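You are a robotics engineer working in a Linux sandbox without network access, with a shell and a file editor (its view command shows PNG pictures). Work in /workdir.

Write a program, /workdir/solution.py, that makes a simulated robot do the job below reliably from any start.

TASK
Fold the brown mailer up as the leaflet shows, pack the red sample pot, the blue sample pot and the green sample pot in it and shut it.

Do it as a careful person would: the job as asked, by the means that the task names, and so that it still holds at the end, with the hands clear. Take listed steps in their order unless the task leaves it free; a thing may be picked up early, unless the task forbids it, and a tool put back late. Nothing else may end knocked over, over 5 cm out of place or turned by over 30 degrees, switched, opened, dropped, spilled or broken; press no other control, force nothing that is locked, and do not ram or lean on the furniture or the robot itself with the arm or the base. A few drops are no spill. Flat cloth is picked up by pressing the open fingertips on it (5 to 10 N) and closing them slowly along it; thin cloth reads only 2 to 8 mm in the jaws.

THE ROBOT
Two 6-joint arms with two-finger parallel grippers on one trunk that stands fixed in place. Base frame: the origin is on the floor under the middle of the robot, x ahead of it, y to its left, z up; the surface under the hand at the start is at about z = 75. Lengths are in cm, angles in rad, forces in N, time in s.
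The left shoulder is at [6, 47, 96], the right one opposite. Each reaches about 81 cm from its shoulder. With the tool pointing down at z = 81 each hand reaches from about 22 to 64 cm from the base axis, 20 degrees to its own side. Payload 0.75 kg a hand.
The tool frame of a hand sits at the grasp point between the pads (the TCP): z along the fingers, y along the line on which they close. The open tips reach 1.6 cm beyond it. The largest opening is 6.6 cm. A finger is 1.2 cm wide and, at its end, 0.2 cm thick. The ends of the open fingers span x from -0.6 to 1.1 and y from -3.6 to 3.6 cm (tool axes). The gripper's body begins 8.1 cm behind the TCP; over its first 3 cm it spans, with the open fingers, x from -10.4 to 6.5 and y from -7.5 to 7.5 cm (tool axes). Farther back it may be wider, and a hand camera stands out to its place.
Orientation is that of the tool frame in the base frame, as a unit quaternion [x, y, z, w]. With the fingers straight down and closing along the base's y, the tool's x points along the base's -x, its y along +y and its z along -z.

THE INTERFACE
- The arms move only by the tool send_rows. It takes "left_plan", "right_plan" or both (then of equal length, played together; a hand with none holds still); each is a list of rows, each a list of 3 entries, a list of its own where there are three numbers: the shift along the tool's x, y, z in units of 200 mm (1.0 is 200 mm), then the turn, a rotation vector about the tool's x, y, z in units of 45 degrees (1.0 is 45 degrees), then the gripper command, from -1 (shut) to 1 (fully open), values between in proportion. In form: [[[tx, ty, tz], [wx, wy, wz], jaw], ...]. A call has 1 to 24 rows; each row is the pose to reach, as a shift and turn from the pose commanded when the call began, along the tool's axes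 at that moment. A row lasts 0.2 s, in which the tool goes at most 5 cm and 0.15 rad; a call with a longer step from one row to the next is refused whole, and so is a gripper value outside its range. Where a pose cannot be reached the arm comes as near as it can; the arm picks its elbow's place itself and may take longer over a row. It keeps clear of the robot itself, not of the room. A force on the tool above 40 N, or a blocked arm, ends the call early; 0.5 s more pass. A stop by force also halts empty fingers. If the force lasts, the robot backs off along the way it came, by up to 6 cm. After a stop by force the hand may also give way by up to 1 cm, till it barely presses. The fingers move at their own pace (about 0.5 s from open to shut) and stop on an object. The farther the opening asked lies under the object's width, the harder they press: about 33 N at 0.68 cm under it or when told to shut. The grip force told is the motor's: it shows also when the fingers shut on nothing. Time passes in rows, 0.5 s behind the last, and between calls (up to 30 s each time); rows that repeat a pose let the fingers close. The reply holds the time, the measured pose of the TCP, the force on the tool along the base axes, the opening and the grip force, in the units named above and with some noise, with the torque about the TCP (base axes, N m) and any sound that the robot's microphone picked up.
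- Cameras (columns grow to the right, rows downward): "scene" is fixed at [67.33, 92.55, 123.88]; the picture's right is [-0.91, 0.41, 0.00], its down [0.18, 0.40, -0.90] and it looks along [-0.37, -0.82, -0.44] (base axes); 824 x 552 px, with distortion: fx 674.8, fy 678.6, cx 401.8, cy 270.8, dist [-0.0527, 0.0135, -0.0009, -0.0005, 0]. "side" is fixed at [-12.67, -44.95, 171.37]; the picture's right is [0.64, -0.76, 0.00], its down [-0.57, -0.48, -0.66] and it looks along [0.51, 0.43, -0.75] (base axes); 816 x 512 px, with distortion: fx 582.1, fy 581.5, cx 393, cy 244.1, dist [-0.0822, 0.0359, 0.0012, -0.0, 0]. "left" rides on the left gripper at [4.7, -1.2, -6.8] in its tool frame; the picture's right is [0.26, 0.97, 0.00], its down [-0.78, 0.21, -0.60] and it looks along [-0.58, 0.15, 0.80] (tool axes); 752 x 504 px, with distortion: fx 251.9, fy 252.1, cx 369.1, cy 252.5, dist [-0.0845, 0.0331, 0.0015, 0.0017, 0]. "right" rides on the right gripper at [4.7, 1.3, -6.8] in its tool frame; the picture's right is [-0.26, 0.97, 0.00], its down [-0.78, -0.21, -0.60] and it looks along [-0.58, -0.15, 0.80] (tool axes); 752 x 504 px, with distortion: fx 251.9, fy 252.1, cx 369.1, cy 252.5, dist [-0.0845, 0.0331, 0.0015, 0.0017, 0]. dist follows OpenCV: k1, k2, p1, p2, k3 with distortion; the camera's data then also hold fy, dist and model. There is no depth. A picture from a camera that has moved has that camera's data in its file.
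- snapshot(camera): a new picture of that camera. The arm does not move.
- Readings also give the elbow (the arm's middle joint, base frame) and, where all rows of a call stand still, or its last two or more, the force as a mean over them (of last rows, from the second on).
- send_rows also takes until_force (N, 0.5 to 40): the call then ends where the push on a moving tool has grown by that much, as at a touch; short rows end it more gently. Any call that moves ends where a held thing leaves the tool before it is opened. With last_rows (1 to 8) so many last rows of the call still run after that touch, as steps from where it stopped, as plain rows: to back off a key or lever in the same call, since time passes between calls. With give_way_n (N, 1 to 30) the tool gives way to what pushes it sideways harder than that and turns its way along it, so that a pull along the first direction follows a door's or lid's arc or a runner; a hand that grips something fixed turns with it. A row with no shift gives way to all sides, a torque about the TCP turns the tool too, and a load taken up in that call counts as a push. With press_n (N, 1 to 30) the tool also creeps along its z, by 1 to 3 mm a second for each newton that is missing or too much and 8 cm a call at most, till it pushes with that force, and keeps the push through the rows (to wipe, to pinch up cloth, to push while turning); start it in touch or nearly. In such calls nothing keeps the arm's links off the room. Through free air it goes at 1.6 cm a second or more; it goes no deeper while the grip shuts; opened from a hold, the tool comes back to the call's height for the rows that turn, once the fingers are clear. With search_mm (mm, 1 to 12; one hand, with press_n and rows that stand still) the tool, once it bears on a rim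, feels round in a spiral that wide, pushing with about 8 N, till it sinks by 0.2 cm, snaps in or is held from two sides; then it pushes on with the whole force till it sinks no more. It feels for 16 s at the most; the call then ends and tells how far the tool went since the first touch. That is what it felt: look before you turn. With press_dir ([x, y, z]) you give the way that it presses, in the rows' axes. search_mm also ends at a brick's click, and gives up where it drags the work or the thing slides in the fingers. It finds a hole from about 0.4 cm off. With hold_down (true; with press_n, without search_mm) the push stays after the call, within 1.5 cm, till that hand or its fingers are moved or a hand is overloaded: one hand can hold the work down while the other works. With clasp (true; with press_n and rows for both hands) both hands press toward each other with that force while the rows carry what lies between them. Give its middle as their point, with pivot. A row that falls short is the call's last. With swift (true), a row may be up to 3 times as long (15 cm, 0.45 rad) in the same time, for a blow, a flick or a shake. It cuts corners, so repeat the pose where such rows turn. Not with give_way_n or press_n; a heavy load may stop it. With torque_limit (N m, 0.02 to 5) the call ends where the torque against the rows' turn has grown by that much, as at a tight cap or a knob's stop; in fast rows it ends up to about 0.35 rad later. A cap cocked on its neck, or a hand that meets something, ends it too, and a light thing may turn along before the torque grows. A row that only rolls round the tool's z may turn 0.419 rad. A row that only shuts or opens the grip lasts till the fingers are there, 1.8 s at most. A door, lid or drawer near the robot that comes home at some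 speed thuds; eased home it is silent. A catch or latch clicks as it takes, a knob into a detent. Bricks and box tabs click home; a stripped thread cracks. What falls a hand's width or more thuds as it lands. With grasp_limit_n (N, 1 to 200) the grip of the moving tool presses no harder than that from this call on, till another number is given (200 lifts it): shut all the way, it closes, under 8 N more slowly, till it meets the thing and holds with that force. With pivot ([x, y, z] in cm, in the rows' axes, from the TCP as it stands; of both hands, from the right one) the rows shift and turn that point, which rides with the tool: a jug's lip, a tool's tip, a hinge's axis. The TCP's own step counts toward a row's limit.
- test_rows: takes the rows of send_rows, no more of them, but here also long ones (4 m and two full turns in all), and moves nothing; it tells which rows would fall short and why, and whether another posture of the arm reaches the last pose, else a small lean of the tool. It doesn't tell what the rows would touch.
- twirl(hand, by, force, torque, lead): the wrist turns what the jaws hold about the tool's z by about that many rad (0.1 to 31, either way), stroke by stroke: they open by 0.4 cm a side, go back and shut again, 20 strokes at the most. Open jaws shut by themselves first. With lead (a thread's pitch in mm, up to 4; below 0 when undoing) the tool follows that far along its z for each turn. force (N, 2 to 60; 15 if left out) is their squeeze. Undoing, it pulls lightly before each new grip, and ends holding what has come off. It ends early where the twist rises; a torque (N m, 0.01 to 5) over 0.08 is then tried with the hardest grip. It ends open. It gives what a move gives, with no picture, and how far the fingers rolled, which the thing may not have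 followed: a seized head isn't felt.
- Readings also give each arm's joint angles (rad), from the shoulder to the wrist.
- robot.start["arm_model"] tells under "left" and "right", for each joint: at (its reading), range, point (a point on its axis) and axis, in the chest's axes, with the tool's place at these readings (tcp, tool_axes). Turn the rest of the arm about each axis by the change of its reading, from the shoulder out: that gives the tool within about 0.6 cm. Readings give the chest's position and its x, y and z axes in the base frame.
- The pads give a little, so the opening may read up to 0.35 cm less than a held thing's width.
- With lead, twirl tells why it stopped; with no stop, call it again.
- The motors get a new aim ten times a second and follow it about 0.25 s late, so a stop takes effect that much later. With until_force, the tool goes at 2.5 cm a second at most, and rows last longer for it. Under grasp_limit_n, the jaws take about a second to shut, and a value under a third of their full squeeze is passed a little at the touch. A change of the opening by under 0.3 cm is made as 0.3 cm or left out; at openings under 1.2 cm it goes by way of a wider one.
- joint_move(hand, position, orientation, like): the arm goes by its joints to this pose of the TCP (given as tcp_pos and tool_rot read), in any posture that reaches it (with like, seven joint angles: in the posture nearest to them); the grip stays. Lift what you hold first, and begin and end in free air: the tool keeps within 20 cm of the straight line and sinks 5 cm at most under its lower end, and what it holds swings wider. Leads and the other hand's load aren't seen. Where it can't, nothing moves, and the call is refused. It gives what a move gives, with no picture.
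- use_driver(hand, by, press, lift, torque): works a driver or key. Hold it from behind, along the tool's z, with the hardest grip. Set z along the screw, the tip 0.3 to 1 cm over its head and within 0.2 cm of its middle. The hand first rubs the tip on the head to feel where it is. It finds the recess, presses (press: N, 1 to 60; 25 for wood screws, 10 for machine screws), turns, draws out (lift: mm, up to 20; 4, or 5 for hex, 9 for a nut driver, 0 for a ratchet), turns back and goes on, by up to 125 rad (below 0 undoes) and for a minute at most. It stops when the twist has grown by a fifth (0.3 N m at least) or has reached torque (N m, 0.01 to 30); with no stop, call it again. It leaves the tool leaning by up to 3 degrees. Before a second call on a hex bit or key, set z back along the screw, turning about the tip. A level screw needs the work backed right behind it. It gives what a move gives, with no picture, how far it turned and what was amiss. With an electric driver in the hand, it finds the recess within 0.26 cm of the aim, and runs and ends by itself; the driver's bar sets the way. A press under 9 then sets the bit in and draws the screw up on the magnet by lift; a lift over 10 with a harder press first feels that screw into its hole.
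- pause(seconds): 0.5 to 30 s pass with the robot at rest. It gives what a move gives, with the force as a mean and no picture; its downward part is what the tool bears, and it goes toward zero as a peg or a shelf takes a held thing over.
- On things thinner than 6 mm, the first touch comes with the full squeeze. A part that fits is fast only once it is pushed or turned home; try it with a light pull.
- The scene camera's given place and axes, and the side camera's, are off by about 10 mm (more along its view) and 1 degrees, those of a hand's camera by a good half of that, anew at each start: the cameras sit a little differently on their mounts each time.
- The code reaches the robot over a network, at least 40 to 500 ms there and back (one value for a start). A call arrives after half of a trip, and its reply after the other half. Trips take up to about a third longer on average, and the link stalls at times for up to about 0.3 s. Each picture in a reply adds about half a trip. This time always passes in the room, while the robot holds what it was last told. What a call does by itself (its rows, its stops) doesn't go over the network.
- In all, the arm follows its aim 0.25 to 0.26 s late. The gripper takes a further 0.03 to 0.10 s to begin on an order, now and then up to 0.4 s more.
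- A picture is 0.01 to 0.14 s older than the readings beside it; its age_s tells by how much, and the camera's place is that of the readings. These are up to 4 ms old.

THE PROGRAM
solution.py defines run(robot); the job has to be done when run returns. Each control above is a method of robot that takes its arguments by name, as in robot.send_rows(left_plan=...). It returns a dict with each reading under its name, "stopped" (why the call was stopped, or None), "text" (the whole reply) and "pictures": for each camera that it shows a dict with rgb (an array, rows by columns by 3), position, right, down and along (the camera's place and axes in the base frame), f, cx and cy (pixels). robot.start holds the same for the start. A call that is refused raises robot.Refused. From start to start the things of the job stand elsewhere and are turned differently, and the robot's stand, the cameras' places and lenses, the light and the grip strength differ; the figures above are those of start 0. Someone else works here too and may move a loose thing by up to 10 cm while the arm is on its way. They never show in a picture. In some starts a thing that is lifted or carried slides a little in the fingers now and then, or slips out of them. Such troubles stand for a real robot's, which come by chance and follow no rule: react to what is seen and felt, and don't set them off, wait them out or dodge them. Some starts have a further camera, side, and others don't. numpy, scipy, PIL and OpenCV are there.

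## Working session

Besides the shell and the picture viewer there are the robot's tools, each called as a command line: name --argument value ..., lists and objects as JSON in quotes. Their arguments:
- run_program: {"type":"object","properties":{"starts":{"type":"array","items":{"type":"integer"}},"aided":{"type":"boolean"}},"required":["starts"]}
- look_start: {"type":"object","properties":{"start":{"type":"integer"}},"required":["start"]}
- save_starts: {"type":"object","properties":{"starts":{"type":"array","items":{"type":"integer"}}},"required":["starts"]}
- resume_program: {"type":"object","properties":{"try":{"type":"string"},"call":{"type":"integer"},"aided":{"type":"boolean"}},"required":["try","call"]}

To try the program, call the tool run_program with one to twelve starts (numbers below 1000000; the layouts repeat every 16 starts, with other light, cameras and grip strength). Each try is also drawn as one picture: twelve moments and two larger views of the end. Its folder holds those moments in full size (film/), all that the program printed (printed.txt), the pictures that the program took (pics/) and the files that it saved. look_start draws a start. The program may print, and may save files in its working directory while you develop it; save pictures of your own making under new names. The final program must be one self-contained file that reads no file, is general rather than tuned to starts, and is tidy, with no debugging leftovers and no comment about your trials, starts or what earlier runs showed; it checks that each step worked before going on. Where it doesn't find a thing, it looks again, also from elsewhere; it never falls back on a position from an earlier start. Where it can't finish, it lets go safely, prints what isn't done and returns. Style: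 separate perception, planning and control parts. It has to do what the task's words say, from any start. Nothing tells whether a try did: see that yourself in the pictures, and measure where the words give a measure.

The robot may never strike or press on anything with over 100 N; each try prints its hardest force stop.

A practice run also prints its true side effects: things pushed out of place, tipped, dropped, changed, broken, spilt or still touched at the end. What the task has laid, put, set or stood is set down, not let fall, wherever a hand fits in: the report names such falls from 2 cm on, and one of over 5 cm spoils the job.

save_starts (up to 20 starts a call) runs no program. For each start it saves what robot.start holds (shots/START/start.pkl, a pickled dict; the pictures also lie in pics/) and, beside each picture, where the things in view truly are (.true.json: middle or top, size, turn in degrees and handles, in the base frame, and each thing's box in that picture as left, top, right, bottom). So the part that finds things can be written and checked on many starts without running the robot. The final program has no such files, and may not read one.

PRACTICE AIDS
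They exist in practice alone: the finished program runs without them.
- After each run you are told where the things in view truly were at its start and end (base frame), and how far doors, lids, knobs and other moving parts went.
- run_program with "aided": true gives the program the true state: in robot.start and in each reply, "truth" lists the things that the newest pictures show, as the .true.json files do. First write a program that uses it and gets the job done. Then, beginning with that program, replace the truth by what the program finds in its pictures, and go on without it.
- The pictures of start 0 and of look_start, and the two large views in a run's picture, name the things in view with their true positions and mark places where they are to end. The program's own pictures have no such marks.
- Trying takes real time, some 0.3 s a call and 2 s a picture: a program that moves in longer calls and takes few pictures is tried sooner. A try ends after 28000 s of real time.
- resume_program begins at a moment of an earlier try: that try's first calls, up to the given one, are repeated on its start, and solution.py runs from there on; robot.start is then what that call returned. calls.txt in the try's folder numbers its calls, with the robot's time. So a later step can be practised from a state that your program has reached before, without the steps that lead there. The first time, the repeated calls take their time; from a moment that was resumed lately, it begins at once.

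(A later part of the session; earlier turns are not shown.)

```bash
cd /workdir && wc -l src/*.py dev/*.py && cat solution.py
```

```text
   136 src/a_base.py
   204 src/b_model.py
   338 src/c_see.py
   432 src/d_plan.py
   195 src/e_move.py
   332 src/f_job.py
   134 dev/box.py
     4 dev/build.py
   127 dev/ctl.py
    44 dev/dv.py
    25 dev/ed.py
    73 dev/harness.py
  1647 dev/job.py
   160 dev/lib.py
    13 dev/mont.py
    11 dev/ov.py
    14 dev/plot.py
   112 dev/vis.py
  4001 total
import sys; sys.path.insert(0,'/workdir/dev')
from harness import *
S=['j.calibrate(); j.find_pots(); j.park(R)','j.raise_wall(1)','j.raise_wall(-1)']
for s in (-1,1): S+=[f'j.tip_up({s}); hs(j.holder)',f'j.fold_ear(1,{s}); j.fold_ear(-1,{s}); j.look_from({s}); hs(j.holder)',f'j.raise_strip({s}); j.look_from({s},{{part_name({s},"outer"):15,part_name({s},"top"):15}})',f'j.set_level({s})',f'G["verbose"]=True; j.roll_strip({s}); G["verbose"]=False; snap("scene"); j.look_from({s})']
def run(robot):
    go(robot,S,keep=True)
```

```bash
cd /workdir && cat src/a_base.py src/b_model.py
```

```text
"""Folds the brown mailer, packs the three sample pots in it and shuts it.

Lengths are in cm, forces in N, and angles in degrees (joint angles in rad).
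The parts are: geometry, models, perception, planning, control and the job itself.
"""
from collections import namedtuple

import cv2
import numpy as np
from scipy.optimize import least_squares
from scipy.sparse.csgraph import dijkstra
from scipy.spatial import cKDTree
from scipy.spatial.distance import cdist
from scipy.spatial.transform import Rotation

TABLE = 75.0
UP = np.array([0.0, 0.0, 1.0])
HANDS = ("left", "right")
COLOURS = ("red", "blue", "green")


class Trouble(Exception):
    """A step did not go as planned."""


# ======================================================================================
# Geometry
# ======================================================================================

def unit(v):
    return np.asarray(v, float) / np.linalg.norm(v)


def cos_sin(degrees):
    return np.cos(np.radians(degrees)), np.sin(np.radians(degrees))


def pose(rotation, position):
    T = np.eye(4)
    T[:3, :3], T[:3, 3] = rotation, position
    return T


def inverse(T):
    return pose(T[:3, :3].T, -T[:3, :3].T @ T[:3, 3])


def apply(T, points):
    return np.asarray(points, float) @ T[:3, :3].T + T[:3, 3]


def shifted(T, shift):
    return pose(T[:3, :3], T[:3, 3] + shift)


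def rot_exp(vector):
    return Rotation.from_rotvec(vector).as_matrix()


def rot_log(matrix):
    return Rotation.from_matrix(matrix).as_rotvec()


def rot_y(rad):
    c, s = np.cos(rad), np.sin(rad)
    return np.array([[c, 0, s], [0, 1.0, 0], [-s, 0, c]])


def rot_z(rad):
    c, s = np.cos(rad), np.sin(rad)
    return np.array([[c, -s, 0], [s, c, 0], [0, 0, 1.0]])


def turn_about(point, axis, degrees):
    """The motion that turns space about an axis through a point."""
    R = rot_exp(np.radians(degrees) * np.asarray(axis, float))
    return pose(R, point - R @ point)


def nudged(T, change):
    """T shifted by change[:3] and turned about its own origin by change[3:]."""
    return pose(rot_exp(change[3:]) @ T[:3, :3], T[:3, 3] + change[:3])


def difference(A, B):
    """The change that nudges B into A."""
    return np.r_[A[:3, 3] - B[:3, 3], rot_log(A[:3, :3] @ B[:3, :3].T)]


def apart(A, B):
    """Distance (cm) and angle (rad) between two poses."""
    change = difference(A, B)
    return np.linalg.norm(change[:3]), np.linalg.norm(change[3:])


def blend(A, B, share):
    return nudged(A, share * difference(B, A))


def on_table(x, y, heading):
    return pose(rot_z(np.radians(heading)), [x, y, TABLE])


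def heading_of(T):
    return np.degrees(np.arctan2(T[1, 0], T[0, 0]))


def spot_of(T):
    return np.r_[T[:2, 3], heading_of(T)]


def leaning(azimuth, lean, roll=0.0):
    """Fingers leaning from straight down toward an azimuth; at roll 0 they close levelly."""
    azimuth, lean, roll = np.radians([azimuth, lean, roll])
    return rot_z(azimuth) @ rot_y(-lean) @ np.diag([-1.0, 1, -1]) @ rot_z(roll)


def fingers_along(direction, closing):
    z = unit(direction)
    y = unit(closing - z * (z @ closing))
    return np.c_[np.cross(y, z), y, z]


def polygon_grid(corners, step):
    """Points that fill a convex polygon."""
    corners = np.array(corners, float)
    low, high = corners.min(0), corners.max(0)
    counts = np.maximum(np.round((high - low) / step), 1).astype(int)
    axes = [low[i] + (np.arange(counts[i]) + 0.5) * (high[i] - low[i]) / counts[i] for i in (0, 1)]
    grid = np.stack(np.meshgrid(*axes), -1).reshape(-1, 2)
    outline = corners.astype(np.float32)
    return grid[[cv2.pointPolygonTest(outline, tuple(map(float, p)), False) >= 0 for p in grid]]


def at_height(points, z):
    return np.c_[points, np.full(len(points), z)]
# ======================================================================================
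# Models: the mailer and the robot
# ======================================================================================
# The mailer's frame lies under the middle of its base: u toward the lid, v to the left.
# A side is +1 (left) or -1 (right); an end is +1 (back, with the lid) or -1 (front).

CARD = 0.3
HALF_DEPTH, HALF_WIDTH, WALL = 5.9, 9.0, 6.3
STRIP_HINGE, STRIP_TOP, INNER_WALL = 9.3, 0.7, 6.1
EAR, LID, TUCK, WING, WING_HINGE = 5.3, 11.45, 5.55, 5.25, 8.25
POT_RADIUS, POT_HEIGHT, BOARD = 1.9, 3.4, 0.5
SIDE_NAMES, END_NAMES = {1: "left", -1: "right"}, {1: "back", -1: "front"}

Panel = namedtuple("Panel", "parent hinge axis corners rim along fill")


def ear_name(end, side):
    return f"{SIDE_NAMES[side]} {END_NAMES[end]} ear"


def part_name(side, part):
    return f"{SIDE_NAMES[side]} {part}"


def make_panel(parent, hinge, outward, corners):
    corners = np.array(corners, float)
    rim, along = [], []
    for a, b in zip(corners, np.roll(corners, -1, 0)):
        count = max(1, round(np.linalg.norm(b - a) / 0.5))
        for i in range(count):
            rim += [[*(a + (b - a) * (i + 0.5) / count), z] for z in (-CARD / 2, CARD / 2)]
            along += [[*unit(b - a), 0]] * 2
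    return Panel(parent, np.array([*hinge, 0.0]), np.array([outward[1], -outward[0], 0.0]), corners,
                 np.array(rim), np.array(along), at_height(polygon_grid(corners, 0.9), 0))


def make_panels():
    """The blank as it lies flat; each panel hangs on its parent by a crease."""
    def rectangle(u0, u1, v0, v1):
        return [(u0, v0), (u1, v0), (u1, v1), (u0, v1)]
    ear = [(6.3, 9.0), (11.9, 9.0), (11.9, 11.5), (10.3, 14.3), (6.3, 14.3)]
    wing = [(12.6, 8.25), (22.9, 8.25), (21.2, 13.5), (17.6, 13.55), (16.0, 12.65), (14.6, 11.6), (13.4, 10.1)]
    tuck = [(23.65, -7.7), (27.6, -7.7), (28.7, -7.2), (29.2, -6.2),
            (29.2, 6.2), (28.7, 7.2), (27.6, 7.7), (23.65, 7.7)]
    panels = {"base": make_panel(None, (0, 0), (1, 0), rectangle(-5.9, 5.9, -9.3, 9.3)),
              "front": make_panel("base", (-5.9, 0), (-1, 0), rectangle(-12.2, -5.9, -9, 9)),
              "back": make_panel("base", (5.9, 0), (1, 0), rectangle(5.9, 12.2, -9, 9)),
              "lid": make_panel("back", (12.2, 0), (1, 0), rectangle(12.2, 23.65, -8.25, 8.25)),
              "tuck": make_panel("lid", (23.65, 0), (1, 0), tuck)}
    for side in SIDE_NAMES:
        outer, top, inner = (part_name(side, part) for part in ("outer", "top", "inner"))
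        parts = [(ear_name(end, side), END_NAMES[end], 9.0, np.multiply(ear, (end, 1))) for end in END_NAMES]
        parts += [(part_name(side, "wing"), "lid", 8.25, wing),
                  (outer, "base", 9.3, rectangle(-6.05, 6.05, 9.3, 15.6)),
                  (top, outer, 15.6, rectangle(-5.45, 5.45, 15.6, 16.3)),
                  (inner, top, 16.3, rectangle(-5.45, 5.45, 16.3, 22.4))]
        for name, parent, hinge, corners in parts:
            panels[name] = make_panel(parent, (0, hinge * side), (0, side), np.multiply(corners, (1, side)))
    return panels


PANELS = make_panels()


def carried_by(hinge, name):
    """Whether a panel moves with a crease."""
    return name is not None and (name == hinge or carried_by(hinge, PANELS[name].parent))


class Mailer:
    """Where the mailer stands and how far each crease is folded."""

    def __init__(self, place, angles=None):
        self.place = place
        self.angles = {name: 0.0 for name in PANELS} | (angles or {})
        self.frames = {"base": place @ pose(np.eye(3), UP * CARD / 2)}
        for name, panel in PANELS.items():
            if panel.parent:
                self.frames[name] = self.frames[panel.parent] @ turn_about(panel.hinge, panel.axis, self.angles[name])

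    def placed(self, place):
        return Mailer(place, self.angles)

    def folded(self, angles):
        return Mailer(self.place, self.angles | angles)

    def carrying(self, name, angles):
        """The place at which a mailer with other angles has this panel where it is now."""
        return self.frames[name] @ inverse(self.folded(angles).frames[name]) @ self.place

    def points(self, names=PANELS, rims=True):
        """Points all over the named panels."""
        return np.vstack([apply(self.frames[name], np.vstack([PANELS[name].fill, PANELS[name].rim[::2]]) if rims
                                else PANELS[name].fill) for name in names])

    def point(self, *local):
        return apply(self.place, local)

    def direction(self, *local):
        return self.place[:3, :3] @ local


def crease_moment(angle, length):
    """The moment (N cm) that a crease of this length takes to fold it so far."""
    return 2.2 * length * np.radians(min(angle, 0.4 * angle + 7.2))


# Poses of a hand are those of its tip frame: the tool's axes, midway between the fingertips.
TIP = pose(np.eye(3), [0.44, 0.0, 1.6])
OPEN = 6.6
JOINTS = [0, 1, 3, 4, 5, 6]
BENT_WRIST = 0.3
PLATFORM_FRONT, PLATFORM_TOP = 18.0, 83.3


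class Arm:
    """Kinematics of one arm, from its joint angles to its tip frame."""
    UPPER, FORE, HAND = np.array([5.955, 0, 30.0]), 30.0, 19.97

    def __init__(self, start, name):
        model = start["arm_model"][name]
        self.shoulder = np.array(model["point"][1]) + np.round(start["chest position"], 1)
        self.sense = model["axis"][0][2]
        self.limits = np.array(model["range"])[JOINTS]

    def chain(self, q):
        """The tip frame, and a point on each joint's axis and that axis."""
        R0 = rot_z(self.sense * q[0])
        R1 = R0 @ rot_y(q[1])
        R2 = R1 @ rot_y(q[2])
        R3 = R2 @ rot_z(self.sense * q[3])
        R4 = R3 @ rot_y(q[4])
        R5 = R4 @ rot_z(self.sense * q[5])
        elbow = self.shoulder + R1 @ self.UPPER
        wrist = elbow + R2[:, 2] * self.FORE
        axes = [self.sense * UP, R0[:, 1], R1[:, 1], self.sense * R2[:, 2], R3[:, 1], self.sense * R4[:, 2]]
        return (pose(R5, wrist + R5[:, 2] * self.HAND) @ TIP,
                np.array([self.shoulder, self.shoulder, elbow, wrist, wrist, wrist]), np.array(axes))

    def forward(self, q):
        return self.chain(q)[0]

    def room(self, q):
        """How far the joints are from their nearest limit."""
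        return np.minimum(q - self.limits[:, 0], self.limits[:, 1] - q).min()

    def postures(self, T):
        """The elbow-up joint angles that give this tip frame."""
        reach = apply(T, -TIP[:3, 3] - UP * self.HAND) - self.shoulder
        upper, crook = np.linalg.norm(self.UPPER), np.arctan2(self.UPPER[0], self.UPPER[2])
        cosine = (reach @ reach - upper ** 2 - self.FORE ** 2) / (2 * upper * self.FORE)
        if abs(cosine) >= 1:
            return []
        yaw, bend = np.arctan2(reach[1], reach[0]), np.arccos(cosine)
        lift = (np.arctan2(np.hypot(*reach[:2]), reach[2]) - crook
                - np.arctan2(self.FORE * np.sin(bend), upper + self.FORE * cosine))
        W = (rot_z(yaw) @ rot_y(lift + bend + crook)).T @ T[:3, :3]
        return [np.array([self.sense * yaw, lift, bend + crook, self.sense * np.arctan2(k * W[1, 2], k * W[0, 2]),
                          k * np.arccos(np.clip(W[2, 2], -1, 1)), self.sense * np.arctan2(k * W[2, 1], -k * W[2, 0])])
                for k in (1, -1)]

    def balls(self, q, width):
        """Spheres (x, y, z, radius) that cover the gripper and the arm's links."""
        T, points, _ = self.chain(q)
        links = np.vstack([np.linspace(points[3], points[2], 9)[1:], np.linspace(points[2], points[1], 7)[1:-1]])
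        return np.vstack([gripper_balls(T, width), at_height(links, 3.2)])

    def extent(self, q):
        """How far ahead, and how far from the robot's axis, the gripper reaches."""
        x, y, _ = apply(self.forward(q), GRIPPER[:, :3]).T
        return np.array([(x + GRIPPER[:, 3]).max(), (np.hypot(x, y) + GRIPPER[:, 3]).max()])


def make_gripper():
    """Spheres in the tip frame: x, y, z, radius, and the finger they ride on (0 for the body)."""
    balls = []
    for finger in (1, -1):
        for back in (0.4, 1.2, 2.2, 3.4, 4.8, 6.3, 7.8):
            half = 0.1 + min(back, 6.8) * 0.17
            spread = 0.6 + min(back, 6.8) * 0.35 - half
            for x in [0] if back < 1 else [-spread, spread] if back < 3 else [-spread, 0, spread]:
                balls.append([x - 0.06 * back, finger * half, -back, max(half, 0.35), finger])
    balls += [[x, y, -11.2, 1.7, 0] for x in (-2.0, 1.2) for y in np.linspace(-6, 6, 7)]
    balls += [[4.2, y, z, 2.1, 0] for y in (-1.2, 1.2) for z in (-9.8, -11.6)]
    balls += [[-8.4, y, z, 2.5, 0] for y in (-1, 1) for z in (-14.4, -16.1)] + [[-4.9, 0, -14.6, 2, 0]]
    return np.array(balls + [[-0.44, 0, z, 3.6, 0] for z in (-14.6, -18.1, -21.6)])


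GRIPPER = make_gripper()
FINGER_BALLS = np.count_nonzero(GRIPPER[:, 4])


def gripper_balls(T, width):
    return np.c_[apply(T, GRIPPER[:, :3] + np.outer(GRIPPER[:, 4], [0, width / 2, 0])), GRIPPER[:, 3]]


def out_of_sight(eye, points, balls):
    """Which points the robot's platform or the spheres hide from the eye."""
    rays, to_balls = points - eye, balls[:, :3] - eye
    lengths = np.linalg.norm(rays, axis=1, keepdims=True)
    along = rays / lengths @ to_balls.T
    behind_balls = ((to_balls ** 2).sum(1) - along ** 2 < balls[:, 3] ** 2) & (along > 0) & (along < lengths)
    at_top = eye[0] + rays[:, 0] * np.clip((PLATFORM_TOP - eye[2]) / (rays[:, 2] + 1e-9), 0, 1)
    return behind_balls.any(1) | (np.minimum(at_top, points[:, 0]) < PLATFORM_FRONT + 1) & (points[:, 2] < PLATFORM_TOP)
```

```bash
cd /workdir && cat src/c_see.py
```

```text
# ======================================================================================
# Perception
# ======================================================================================

def sample(image, pixels):
    flat = pixels.reshape(-1, 2).astype(np.float32)
    padded = np.zeros((-(-len(flat) // 1024) * 1024 or 1024, 2), np.float32)
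    padded[:len(flat)] = flat
    values = cv2.remap(np.asarray(image, np.float32), padded.reshape(-1, 1024, 2), None, cv2.INTER_LINEAR)
    return values.reshape(len(padded), *image.shape[2:])[:len(flat)].reshape(*pixels.shape[:-1], *image.shape[2:])


class View:
    """An undistorted, white-balanced picture with its camera's pose."""

    def __init__(self, picture):
        self.focal = np.array([picture["f"], picture.get("fy", picture["f"])])
        self.centre = np.array([picture["cx"], picture["cy"]])
        U, _, V = np.linalg.svd(np.c_[picture["right"], picture["down"], picture["along"]])
        self.camera = pose(U @ V, picture["position"])
        K = np.array([[self.focal[0], 0, self.centre[0]], [0, self.focal[1], self.centre[1]], [0, 0, 1]])
        lens = np.array(picture.get("dist", np.zeros(5)), float)
        rgb = cv2.undistort(np.ascontiguousarray(picture["rgb"]), K, lens)
        self.shape = rgb.shape[:2]
        seen = cv2.undistort(np.full(self.shape, 255, np.uint8), K, lens)
        self.valid = cv2.erode(seen, np.ones((3, 3), np.uint8), borderValue=0) > 250
        smooth = cv2.GaussianBlur(rgb.astype(np.float32), (0, 0), 0.8)
        light = smooth.mean(2)
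        tint = smooth / (light[..., None] + 1)
        grey = ((light > np.percentile(light, 40)) & (light < 245) & self.valid
                & (np.abs(tint[..., 0] - tint[..., 2]) < 0.25))
        self.rgb = smooth / np.median(tint[grey], 0)
        red, green, blue = self.rgb.transpose(2, 0, 1)
        self.light = self.rgb.mean(2)
        self.amber = red - blue
        self.warmth = self.amber / (red + blue + 12)
        hue = (red - green) / np.maximum(self.amber, 1)
        self.card = (self.warmth > 0.085) & (hue > 0.2) & (hue < 0.8) & self.valid
        self.white = 1.25 * np.median(self.light[self.card]) if self.card.sum() > 3000 else np.median(self.light[grey])
        self.bare = (self.warmth < 0.05) & (self.light > 0.45 * self.white) & self.valid

    def hide(self, balls):
        """Where the robot is in the way, the picture tells nothing of what lies behind."""
        pixels = np.stack(np.meshgrid(*(np.arange(2, size, 4) for size in self.shape[::-1])), -1)
        points = self.on_plane(pixels.reshape(-1, 2), TABLE)
        hidden = out_of_sight(self.camera[:3, 3], points, balls) & (apply(inverse(self.camera), points)[:, 2] > 0)
        hidden = cv2.dilate(hidden.reshape(pixels.shape[:2]).astype(np.uint8), np.ones((3, 3), np.uint8))
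        self.bare &= cv2.resize(hidden, self.shape[::-1], interpolation=cv2.INTER_NEAREST) == 0
        return self

    def project(self, points, camera=None):
        local = apply(inverse(self.camera if camera is None else camera), points)
        return local[..., :2] / np.maximum(local[..., 2:], 1e-3) * self.focal + self.centre

    def on_plane(self, pixels, z):
        pixels = np.asarray(pixels, float)
        rays = np.concatenate([(pixels - self.centre) / self.focal, np.ones_like(pixels[..., :1])], -1)
        rays = rays @ self.camera[:3, :3].T
        return self.camera[:3, 3] + rays * (z - self.camera[2, 3]) / rays[..., 2:]

    def pixel_rate(self, points, normals, camera):
        """How fast the pixels move along their normals as the points move."""
        local = apply(inverse(camera), points)
        rate = normals * self.focal / local[:, 2:]
        return np.c_[rate, -(rate * local[:, :2]).sum(1) / local[:, 2]] @ camera[:3, :3].T

    def normals(self, points, tangents, camera):
        """Pixels of points on an edge, the edge's normals there and its length in pixels per cm."""
        pixels = self.project(points, camera)
        along = (self.project(points + 0.05 * tangents, camera) - pixels) / 0.05
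        size = np.linalg.norm(along, axis=1) + 1e-9
        return pixels, along[:, ::-1] * [1, -1] / size[:, None], size


def profiles(pixels, normals, reach):
    """Offsets, and the pixels at these offsets along each normal."""
    offsets = np.arange(-reach - 3, reach + 4.0)
    return offsets, pixels[:, None] + offsets[:, None] * normals[:, None]


def step_position(values, offsets, best):
    """Where exactly each profile rises, round its best index."""
    window = values[np.arange(len(values))[:, None], best[:, None] + np.arange(7)]
    rise = np.maximum(np.diff(window), 0) ** 2
    return offsets[best] + 0.5 + (rise * np.arange(6)).sum(1) / (rise.sum(1) + 1e-9)


def robust_step(jacobian, errors, prior, sigmas, reach):
    """One damped step of a fit that shrugs off wrong edges; also gives the fit's information."""
    step, damping = np.zeros(len(sigmas)), np.diag(1 / sigmas ** 2)
    for i in range(6):
        scale = max(0.6, reach / (3 + 2 * i))
        weights = 1 / (1 + ((errors - jacobian @ step) / scale) ** 2) / scale ** 2 / 6
        information = jacobian.T @ (weights[:, None] * jacobian) + damping
        step = np.linalg.solve(information, jacobian.T @ (weights * errors) - damping @ prior)
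    return step, information


def sigmas_of(cm, degrees):
    return np.r_[np.broadcast_to(cm, 3), np.radians(np.broadcast_to(degrees, 3))]


# ---- the hand cameras on their mounts

def finger_edges(view, mount, width):
    """Points on the fingertips' outline (tip frame), their pixels and outward normals."""
    points, tangents, inside = [], [], []
    for finger in (1, -1):
        near, far = np.array([0.5, finger * width / 2, 0]), np.array([-0.5, finger * width / 2, 0])
        outer = near + [0, finger * 0.15, 0]
        outer_way, far_way = np.array([0.21, finger * 0.411, -1]), np.array([-0.339, finger * 0.088, -1])
        for start, way, shares in ((outer, outer_way, np.linspace(0.2, 3, 12)), (far, far_way, np.linspace(0.2, 3, 12)),
                                   (far, near - far, np.linspace(0.15, 0.85, 8))):
            points += [start + way * share for share in shares]
            tangents += [way] * len(shares)
            inside += [(outer + far + outer_way + far_way) / 2] * len(shares)
    pixels, normals, _ = view.normals(np.array(points), np.array(tangents), mount)
    outward = np.sign(((pixels - view.project(inside, mount)) * normals).sum(1))
    return np.array(points), pixels, normals * outward[:, None]


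def find_mount(view, nominal, width):
    """The camera's pose in the tip frame, from the open fingers in its picture; None if they don't show."""
    points, _, normals = finger_edges(view, nominal, width)
    steps = np.arange(-1.8, 1.81, 0.2)
    shifts = np.stack(np.meshgrid(steps, steps, steps), -1).reshape(-1, 3)
    pixels = view.project(points[None] - shifts[:, None], nominal)
    log_red = np.log(cv2.GaussianBlur(view.rgb[..., 0], (0, 0), 1.5) + 10)
    contrast = np.clip(sample(log_red, pixels + 4 * normals) - sample(log_red, pixels - 4 * normals), -0.5, 0.5)
    mount = shifted(nominal, shifts[np.argmax(contrast.mean(1) - 0.01 * (shifts ** 2).sum(1))])
    for reach in (8, 5, 3, 3):
        points, pixels, normals = finger_edges(view, mount, width)
        offsets, line = profiles(pixels, normals, reach)
        red = sample(view.rgb[..., 0], line)
        rise = (red[:, 4:-2] - red[:, 2:-4]) / (red[:, 4:-2] + red[:, 2:-4] + 10)
        errors, found = step_position(red, offsets, rise.argmax(1)), rise.max(1) > 0.1
        rate = view.pixel_rate(points, normals, mount)
        jacobian = -np.c_[rate, np.cross(points - mount[:3, 3], rate)]
        step, _ = robust_step(jacobian[found], errors[found], difference(mount, nominal), sigmas_of(0.6, 0.5), reach)
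        mount = nudged(mount, step)
    return mount if np.mean(found & (np.abs(errors) < 1)) > 0.6 else None


# ---- the mailer

def in_front(corners, near=0.8):
    """The part of a polygon (camera frame) that lies before the lens."""
    kept = []
    for a, b in zip(corners, np.roll(corners, -1, 0)):
        if a[2] > near:
            kept.append(a)
        if (a[2] > near) != (b[2] > near):
            kept.append(a + (b - a) * (near - a[2]) / (b[2] - a[2]))
    return np.array(kept)


def silhouette(view, mailer, camera):
    mask, to_camera = np.zeros(view.shape, np.uint8), inverse(camera)
    for name, panel in PANELS.items():
        for z in (-CARD / 2, 0, CARD / 2):
            corners = in_front(apply(to_camera @ mailer.frames[name], at_height(panel.corners, z)))
            if len(corners) > 2:
                cv2.fillPoly(mask, [np.round(view.project(corners, np.eye(4)) * 8).astype(np.int32)], 1, 8, 3)
    return cv2.morphologyEx(mask, cv2.MORPH_CLOSE, np.ones((3, 3), np.uint8))


RIM_OWNERS = np.concatenate([[name] * len(panel.rim) for name, panel in PANELS.items()])
RIM_CARRIERS = {hinge: np.array([carried_by(hinge, name) for name in RIM_OWNERS]) for hinge in PANELS}


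def outline(view, mailer, camera):
    """The model's rim points on its silhouette: their indices, places, pixels and outward normals."""
    mask = silhouette(view, mailer, camera).astype(np.float32)
    points = np.vstack([apply(mailer.frames[name], panel.rim) for name, panel in PANELS.items()])
    tangents = np.vstack([panel.along @ mailer.frames[name][:3, :3].T for name, panel in PANELS.items()])
    pixels, normals, size = view.normals(points, tangents, camera)
    ahead, behind = sample(mask, pixels + 2.5 * normals), sample(mask, pixels - 2.5 * normals)
    normals[ahead > behind] *= -1
    twins = pixels.reshape(-1, 2, 2)[:, ::-1].reshape(-1, 2)
    depth = apply(inverse(camera), points)[:, 2]
    keep = ((np.abs(ahead - behind) > 0.9) & (((pixels - twins) * normals).sum(1) >= 0) & (depth > 2)
            & (pixels > 3).all(1) & (pixels < np.array(view.shape[::-1]) - 4).all(1)
            & (size * depth / view.focal[0] > 0.24))
    return np.flatnonzero(keep), points[keep], pixels[keep], normals[keep]


def card_edges(view, pixels, normals, reach):
    """How far along each normal the brown ends against a bare background, and whether it does."""
    offsets, line = profiles(pixels, normals, reach)
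    amber, card, warmth, light, valid = (sample(image, line) for image in
                                         (view.amber, view.card, view.warmth, view.light, view.valid))
    drop = (amber[:, 2:-4] - amber[:, 4:-2]) / np.maximum(amber[:, :-6], 4)
    good = ((card[:, :-6] > 0.5) & (warmth[:, 6:] < 0.5 * warmth[:, :-6]) & (valid[:, 6:] > 0.99)
            & (light[:, 6:] > 0.33 * view.white) & (drop > 0.2))
    best = np.argmax(np.where(good, np.minimum(drop, 0.6) - 0.25 * np.abs(offsets[3:-3]) / reach, -9), 1)
    return step_position(-amber, offsets, best), good.any(1)


STANDING = sigmas_of([5, 5, 0.02], [0.1, 0.1, 15])
HELD = sigmas_of([1, 1, 0.5], 3)
FIXED = sigmas_of(0.001, 0.001)
KNOWN_CAMERA, LOOSE_CAMERA = sigmas_of(0.08, 0.3), sigmas_of(3, 10)
Fit = namedtuple("Fit", "mailer cameras match edges spread")


def fit_mailer(views, guess, hinges=None, freedom=STANDING, camera_slack=KNOWN_CAMERA,
               reaches=(25, 20, 12, 8, 5, 3, 3)):
    """Fits the model's outline to the pictures; hinges maps the free creases to how unsure they are."""
    hinges = hinges or {}
    mailer, cameras, own = guess, [view.camera for view in views], 6 + len(hinges)
    sigmas = np.r_[freedom, list(hinges.values()), np.tile(camera_slack, len(views))]
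    for reach in reaches:
        jacobians, errors, hits = [], [], 0
        for i, (view, camera) in enumerate(zip(views, cameras)):
            index, points, pixels, normals = outline(view, mailer, camera)
            error, found = card_edges(view, pixels, normals, reach)
            rate = view.pixel_rate(points, normals, camera)
            J = np.zeros((len(points), len(sigmas)))
            J[:, :6] = np.c_[rate, np.cross(points - mailer.place[:3, 3], rate)]
            for k, name in enumerate(hinges):
                frame, panel = mailer.frames[name], PANELS[name]
                swing = np.cross(frame[:3, :3] @ panel.axis, points - apply(frame, panel.hinge))
                J[:, 6 + k] = np.radians((rate * swing).sum(1)) * RIM_CARRIERS[name][index]
            J[:, own + 6 * i:own + 6 * i + 6] = -np.c_[rate, np.cross(points - camera[:3, 3], rate)]
            jacobians.append(J[found])
            errors.append(error[found])
            hits += np.sum(found & (np.abs(error) < 1.5))
        prior = np.r_[difference(mailer.place, guess.place), [mailer.angles[n] - guess.angles[n] for n in hinges],
                      np.ravel([difference(camera, view.camera) for camera, view in zip(cameras, views)])]
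        step, information = robust_step(np.vstack(jacobians), np.concatenate(errors), prior, sigmas, reach)
        mailer = Mailer(nudged(mailer.place, step[:6]),
                        mailer.angles | {name: mailer.angles[name] + step[6 + k] for k, name in enumerate(hinges)})
        cameras = [nudged(camera, change) for camera, change in zip(cameras, step[own:].reshape(-1, 6))]
    spread = np.sqrt(np.diag(np.linalg.inv(information)))
    match = min(agreement(view, mailer, camera) for view, camera in zip(views, cameras))
    return Fit(mailer, cameras, match, hits, dict(zip(hinges, spread[6:])) | {"place": spread[:3].max()})


def agreement(view, mailer, camera):
    """The share of the model's silhouette, and of the card close round it, on which the picture agrees."""
    mask = silhouette(view, mailer, camera)
    outside = cv2.distanceTransform(1 - mask, cv2.DIST_L2, 3)
    core = cv2.erode(mask, np.ones((5, 5), np.uint8)) > 0
    right = np.sum(core & view.card)
    return right / (right + np.sum(core & view.bare) + np.sum(view.card & (outside > 2.5) & (outside < 15)) + 1)


def search_mailer(view, guess, span, turn, step):
    """Slides and turns the model over the table till it covers the most brown."""
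    evidence = cv2.GaussianBlur(view.card.astype(np.float32) - view.bare, (0, 0), 2)
    points = guess.points(rims=False)[::3] - guess.place[:3, 3]
    steps = np.arange(-span, span + 0.01, step)
    centres = guess.place[:3, 3] + at_height(np.stack(np.meshgrid(steps, steps), -1).reshape(-1, 2), 0)
    best = (-np.inf, None)
    for angle in np.arange(-turn, turn + 0.01, 4 * step):
        R = rot_z(np.radians(angle))
        scores = sample(evidence, view.project(centres[:, None] + points @ R.T)).mean(1)
        if scores.max() > best[0]:
            best = (scores.max(), pose(R @ guess.place[:3, :3], centres[scores.argmax()]))
    return guess.placed(best[1])


def locate_camera(view, blank):
    """The pose of a hand's camera in the flat blank's frame, or None where the blank doesn't show well."""
    for span in (0, 5, 12):
        seen = search_mailer(view, blank, span, turn=2 * span, step=1.25)
        fit = fit_mailer([view], seen, freedom=FIXED, camera_slack=LOOSE_CAMERA,
                         reaches=(40, 40, 30, 20, 12, 8, 5, 3, 3, 3))
        if fit.match > 0.96 and fit.edges > 100:
            return inverse(seen.place) @ fit.cameras[0]
    return None


def fit_offsets(arms, shots, guess):
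    """The joints' zero offsets and the blank's place, from (hand, joint readings, tip pose on the blank).

    Also gives how badly each shot fits: about 1 for a good one."""
    def misfits(x):
        place, rows = on_table(*x[12:]), []
        for name, readings, tip in shots:
            i = 6 * HANDS.index(name)
            change = difference(arms[name].forward(readings + x[i:i + 6]) @ inverse(tip), place)
            rows.append(change / sigmas_of(0.1, 0.4))
        return np.array(rows)
    x = least_squares(lambda x: np.r_[misfits(x).ravel(), x[:12] / 0.05],
                      np.r_[np.zeros(12), guess[:2, 3], heading_of(guess)], loss="soft_l1").x
    return dict(zip(HANDS, x[:12].reshape(2, 6))), on_table(*x[12:]), np.sqrt((misfits(x) ** 2).mean(1))


# ---- the pots and their board

def top_view(view, centre, z, half, step):
    """The picture as it would look from straight above on the plane at z, and the place of each pixel."""
    steps = np.arange(-half, half + step / 2, step)
    grid = np.stack([*np.meshgrid(centre[0] + steps, centre[1] + steps), np.full((len(steps),) * 2, z)], -1)
    return sample(view.rgb * view.valid[..., None], view.project(grid)), grid


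def colourfulness(rgb, colour):
    channel = ("red", "green", "blue").index(colour)
    others = np.delete(rgb, channel, -1)
    rival = others.max(-1) if colour != "red" else others[..., 0] + 2 * np.maximum(others[..., 0] - others[..., 1], 0)
    return (rgb[..., channel] - rival) / (rgb[..., channel] + 25)


def find_pot(view, colour, near, z, half=22):
    """The middle of the lid, at height z, that has a white label in a ring of this colour; or None."""
    step = 0.1
    rgb, grid = top_view(view, near, z, half, step)
    tint = np.minimum(cv2.GaussianBlur(colourfulness(rgb, colour), (0, 0), 1), 0.3)
    ring = [np.roll(tint, np.round(np.multiply(cos_sin(a), 1.62 / step)).astype(int), (0, 1)) for a in range(0, 360, 24)]
    paleness = cv2.GaussianBlur(rgb.min(2) / (rgb.max(2) + 15), (0, 0), 0.5 / step)
    score = np.sort(ring, 0)[2:8].mean(0) * (paleness > 0.65) * (cv2.GaussianBlur(rgb.min(2), (0, 0), 5) > 0.4 * view.white)
    if score.max() < 0.08:
        return None
    centre = grid.reshape(-1, 3)[score.argmax()]
    ways = at_height(np.transpose(cos_sin(np.arange(0, 360, 10))), 0)
    radii = np.arange(0.7, 1.9, 0.03)
    for _ in range(3):
        white = sample(view.rgb.min(2), view.project(centre + radii[None, :, None] * ways[:, None]))
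        edge = radii[4:-4][np.argmax(white[:, :-8] - white[:, 8:], 1)]
        circle = least_squares(lambda x: edge - x[2] - ways[:, :2] @ x[:2], [0, 0, 1.3], loss="cauchy", f_scale=0.06).x
        centre = centre + [*circle[:2], 0]
    return centre if 1.0 < circle[2] < 1.7 else None


def find_board(view, pots):
    """The corners of the blue board under the pots, or None."""
    step = 0.25
    rgb, grid = top_view(view, np.mean(pots, 0), TABLE + BOARD, 24, step)
    blue = cv2.morphologyEx((colourfulness(rgb, "blue") > 0.11).astype(np.uint8), cv2.MORPH_OPEN, np.ones((3, 3)))
    count, labels = cv2.connectedComponents(cv2.morphologyEx(blue, cv2.MORPH_CLOSE, np.ones((9, 9))))
    close = np.min([np.linalg.norm(grid[..., :2] - pot[:2], axis=2) for pot in pots], 0) < 4.5
    votes = np.bincount(labels[close], minlength=count)[1:]
    if not votes.any():
        return None
    centre, size, angle = cv2.minAreaRect(grid[labels == 1 + votes.argmax()][:, :2].astype(np.float32))
    return cv2.boxPoints((centre, np.add(size, 1.0), angle)) if 7 < min(size) < 14 and 19 < max(size) < 30 else None
```

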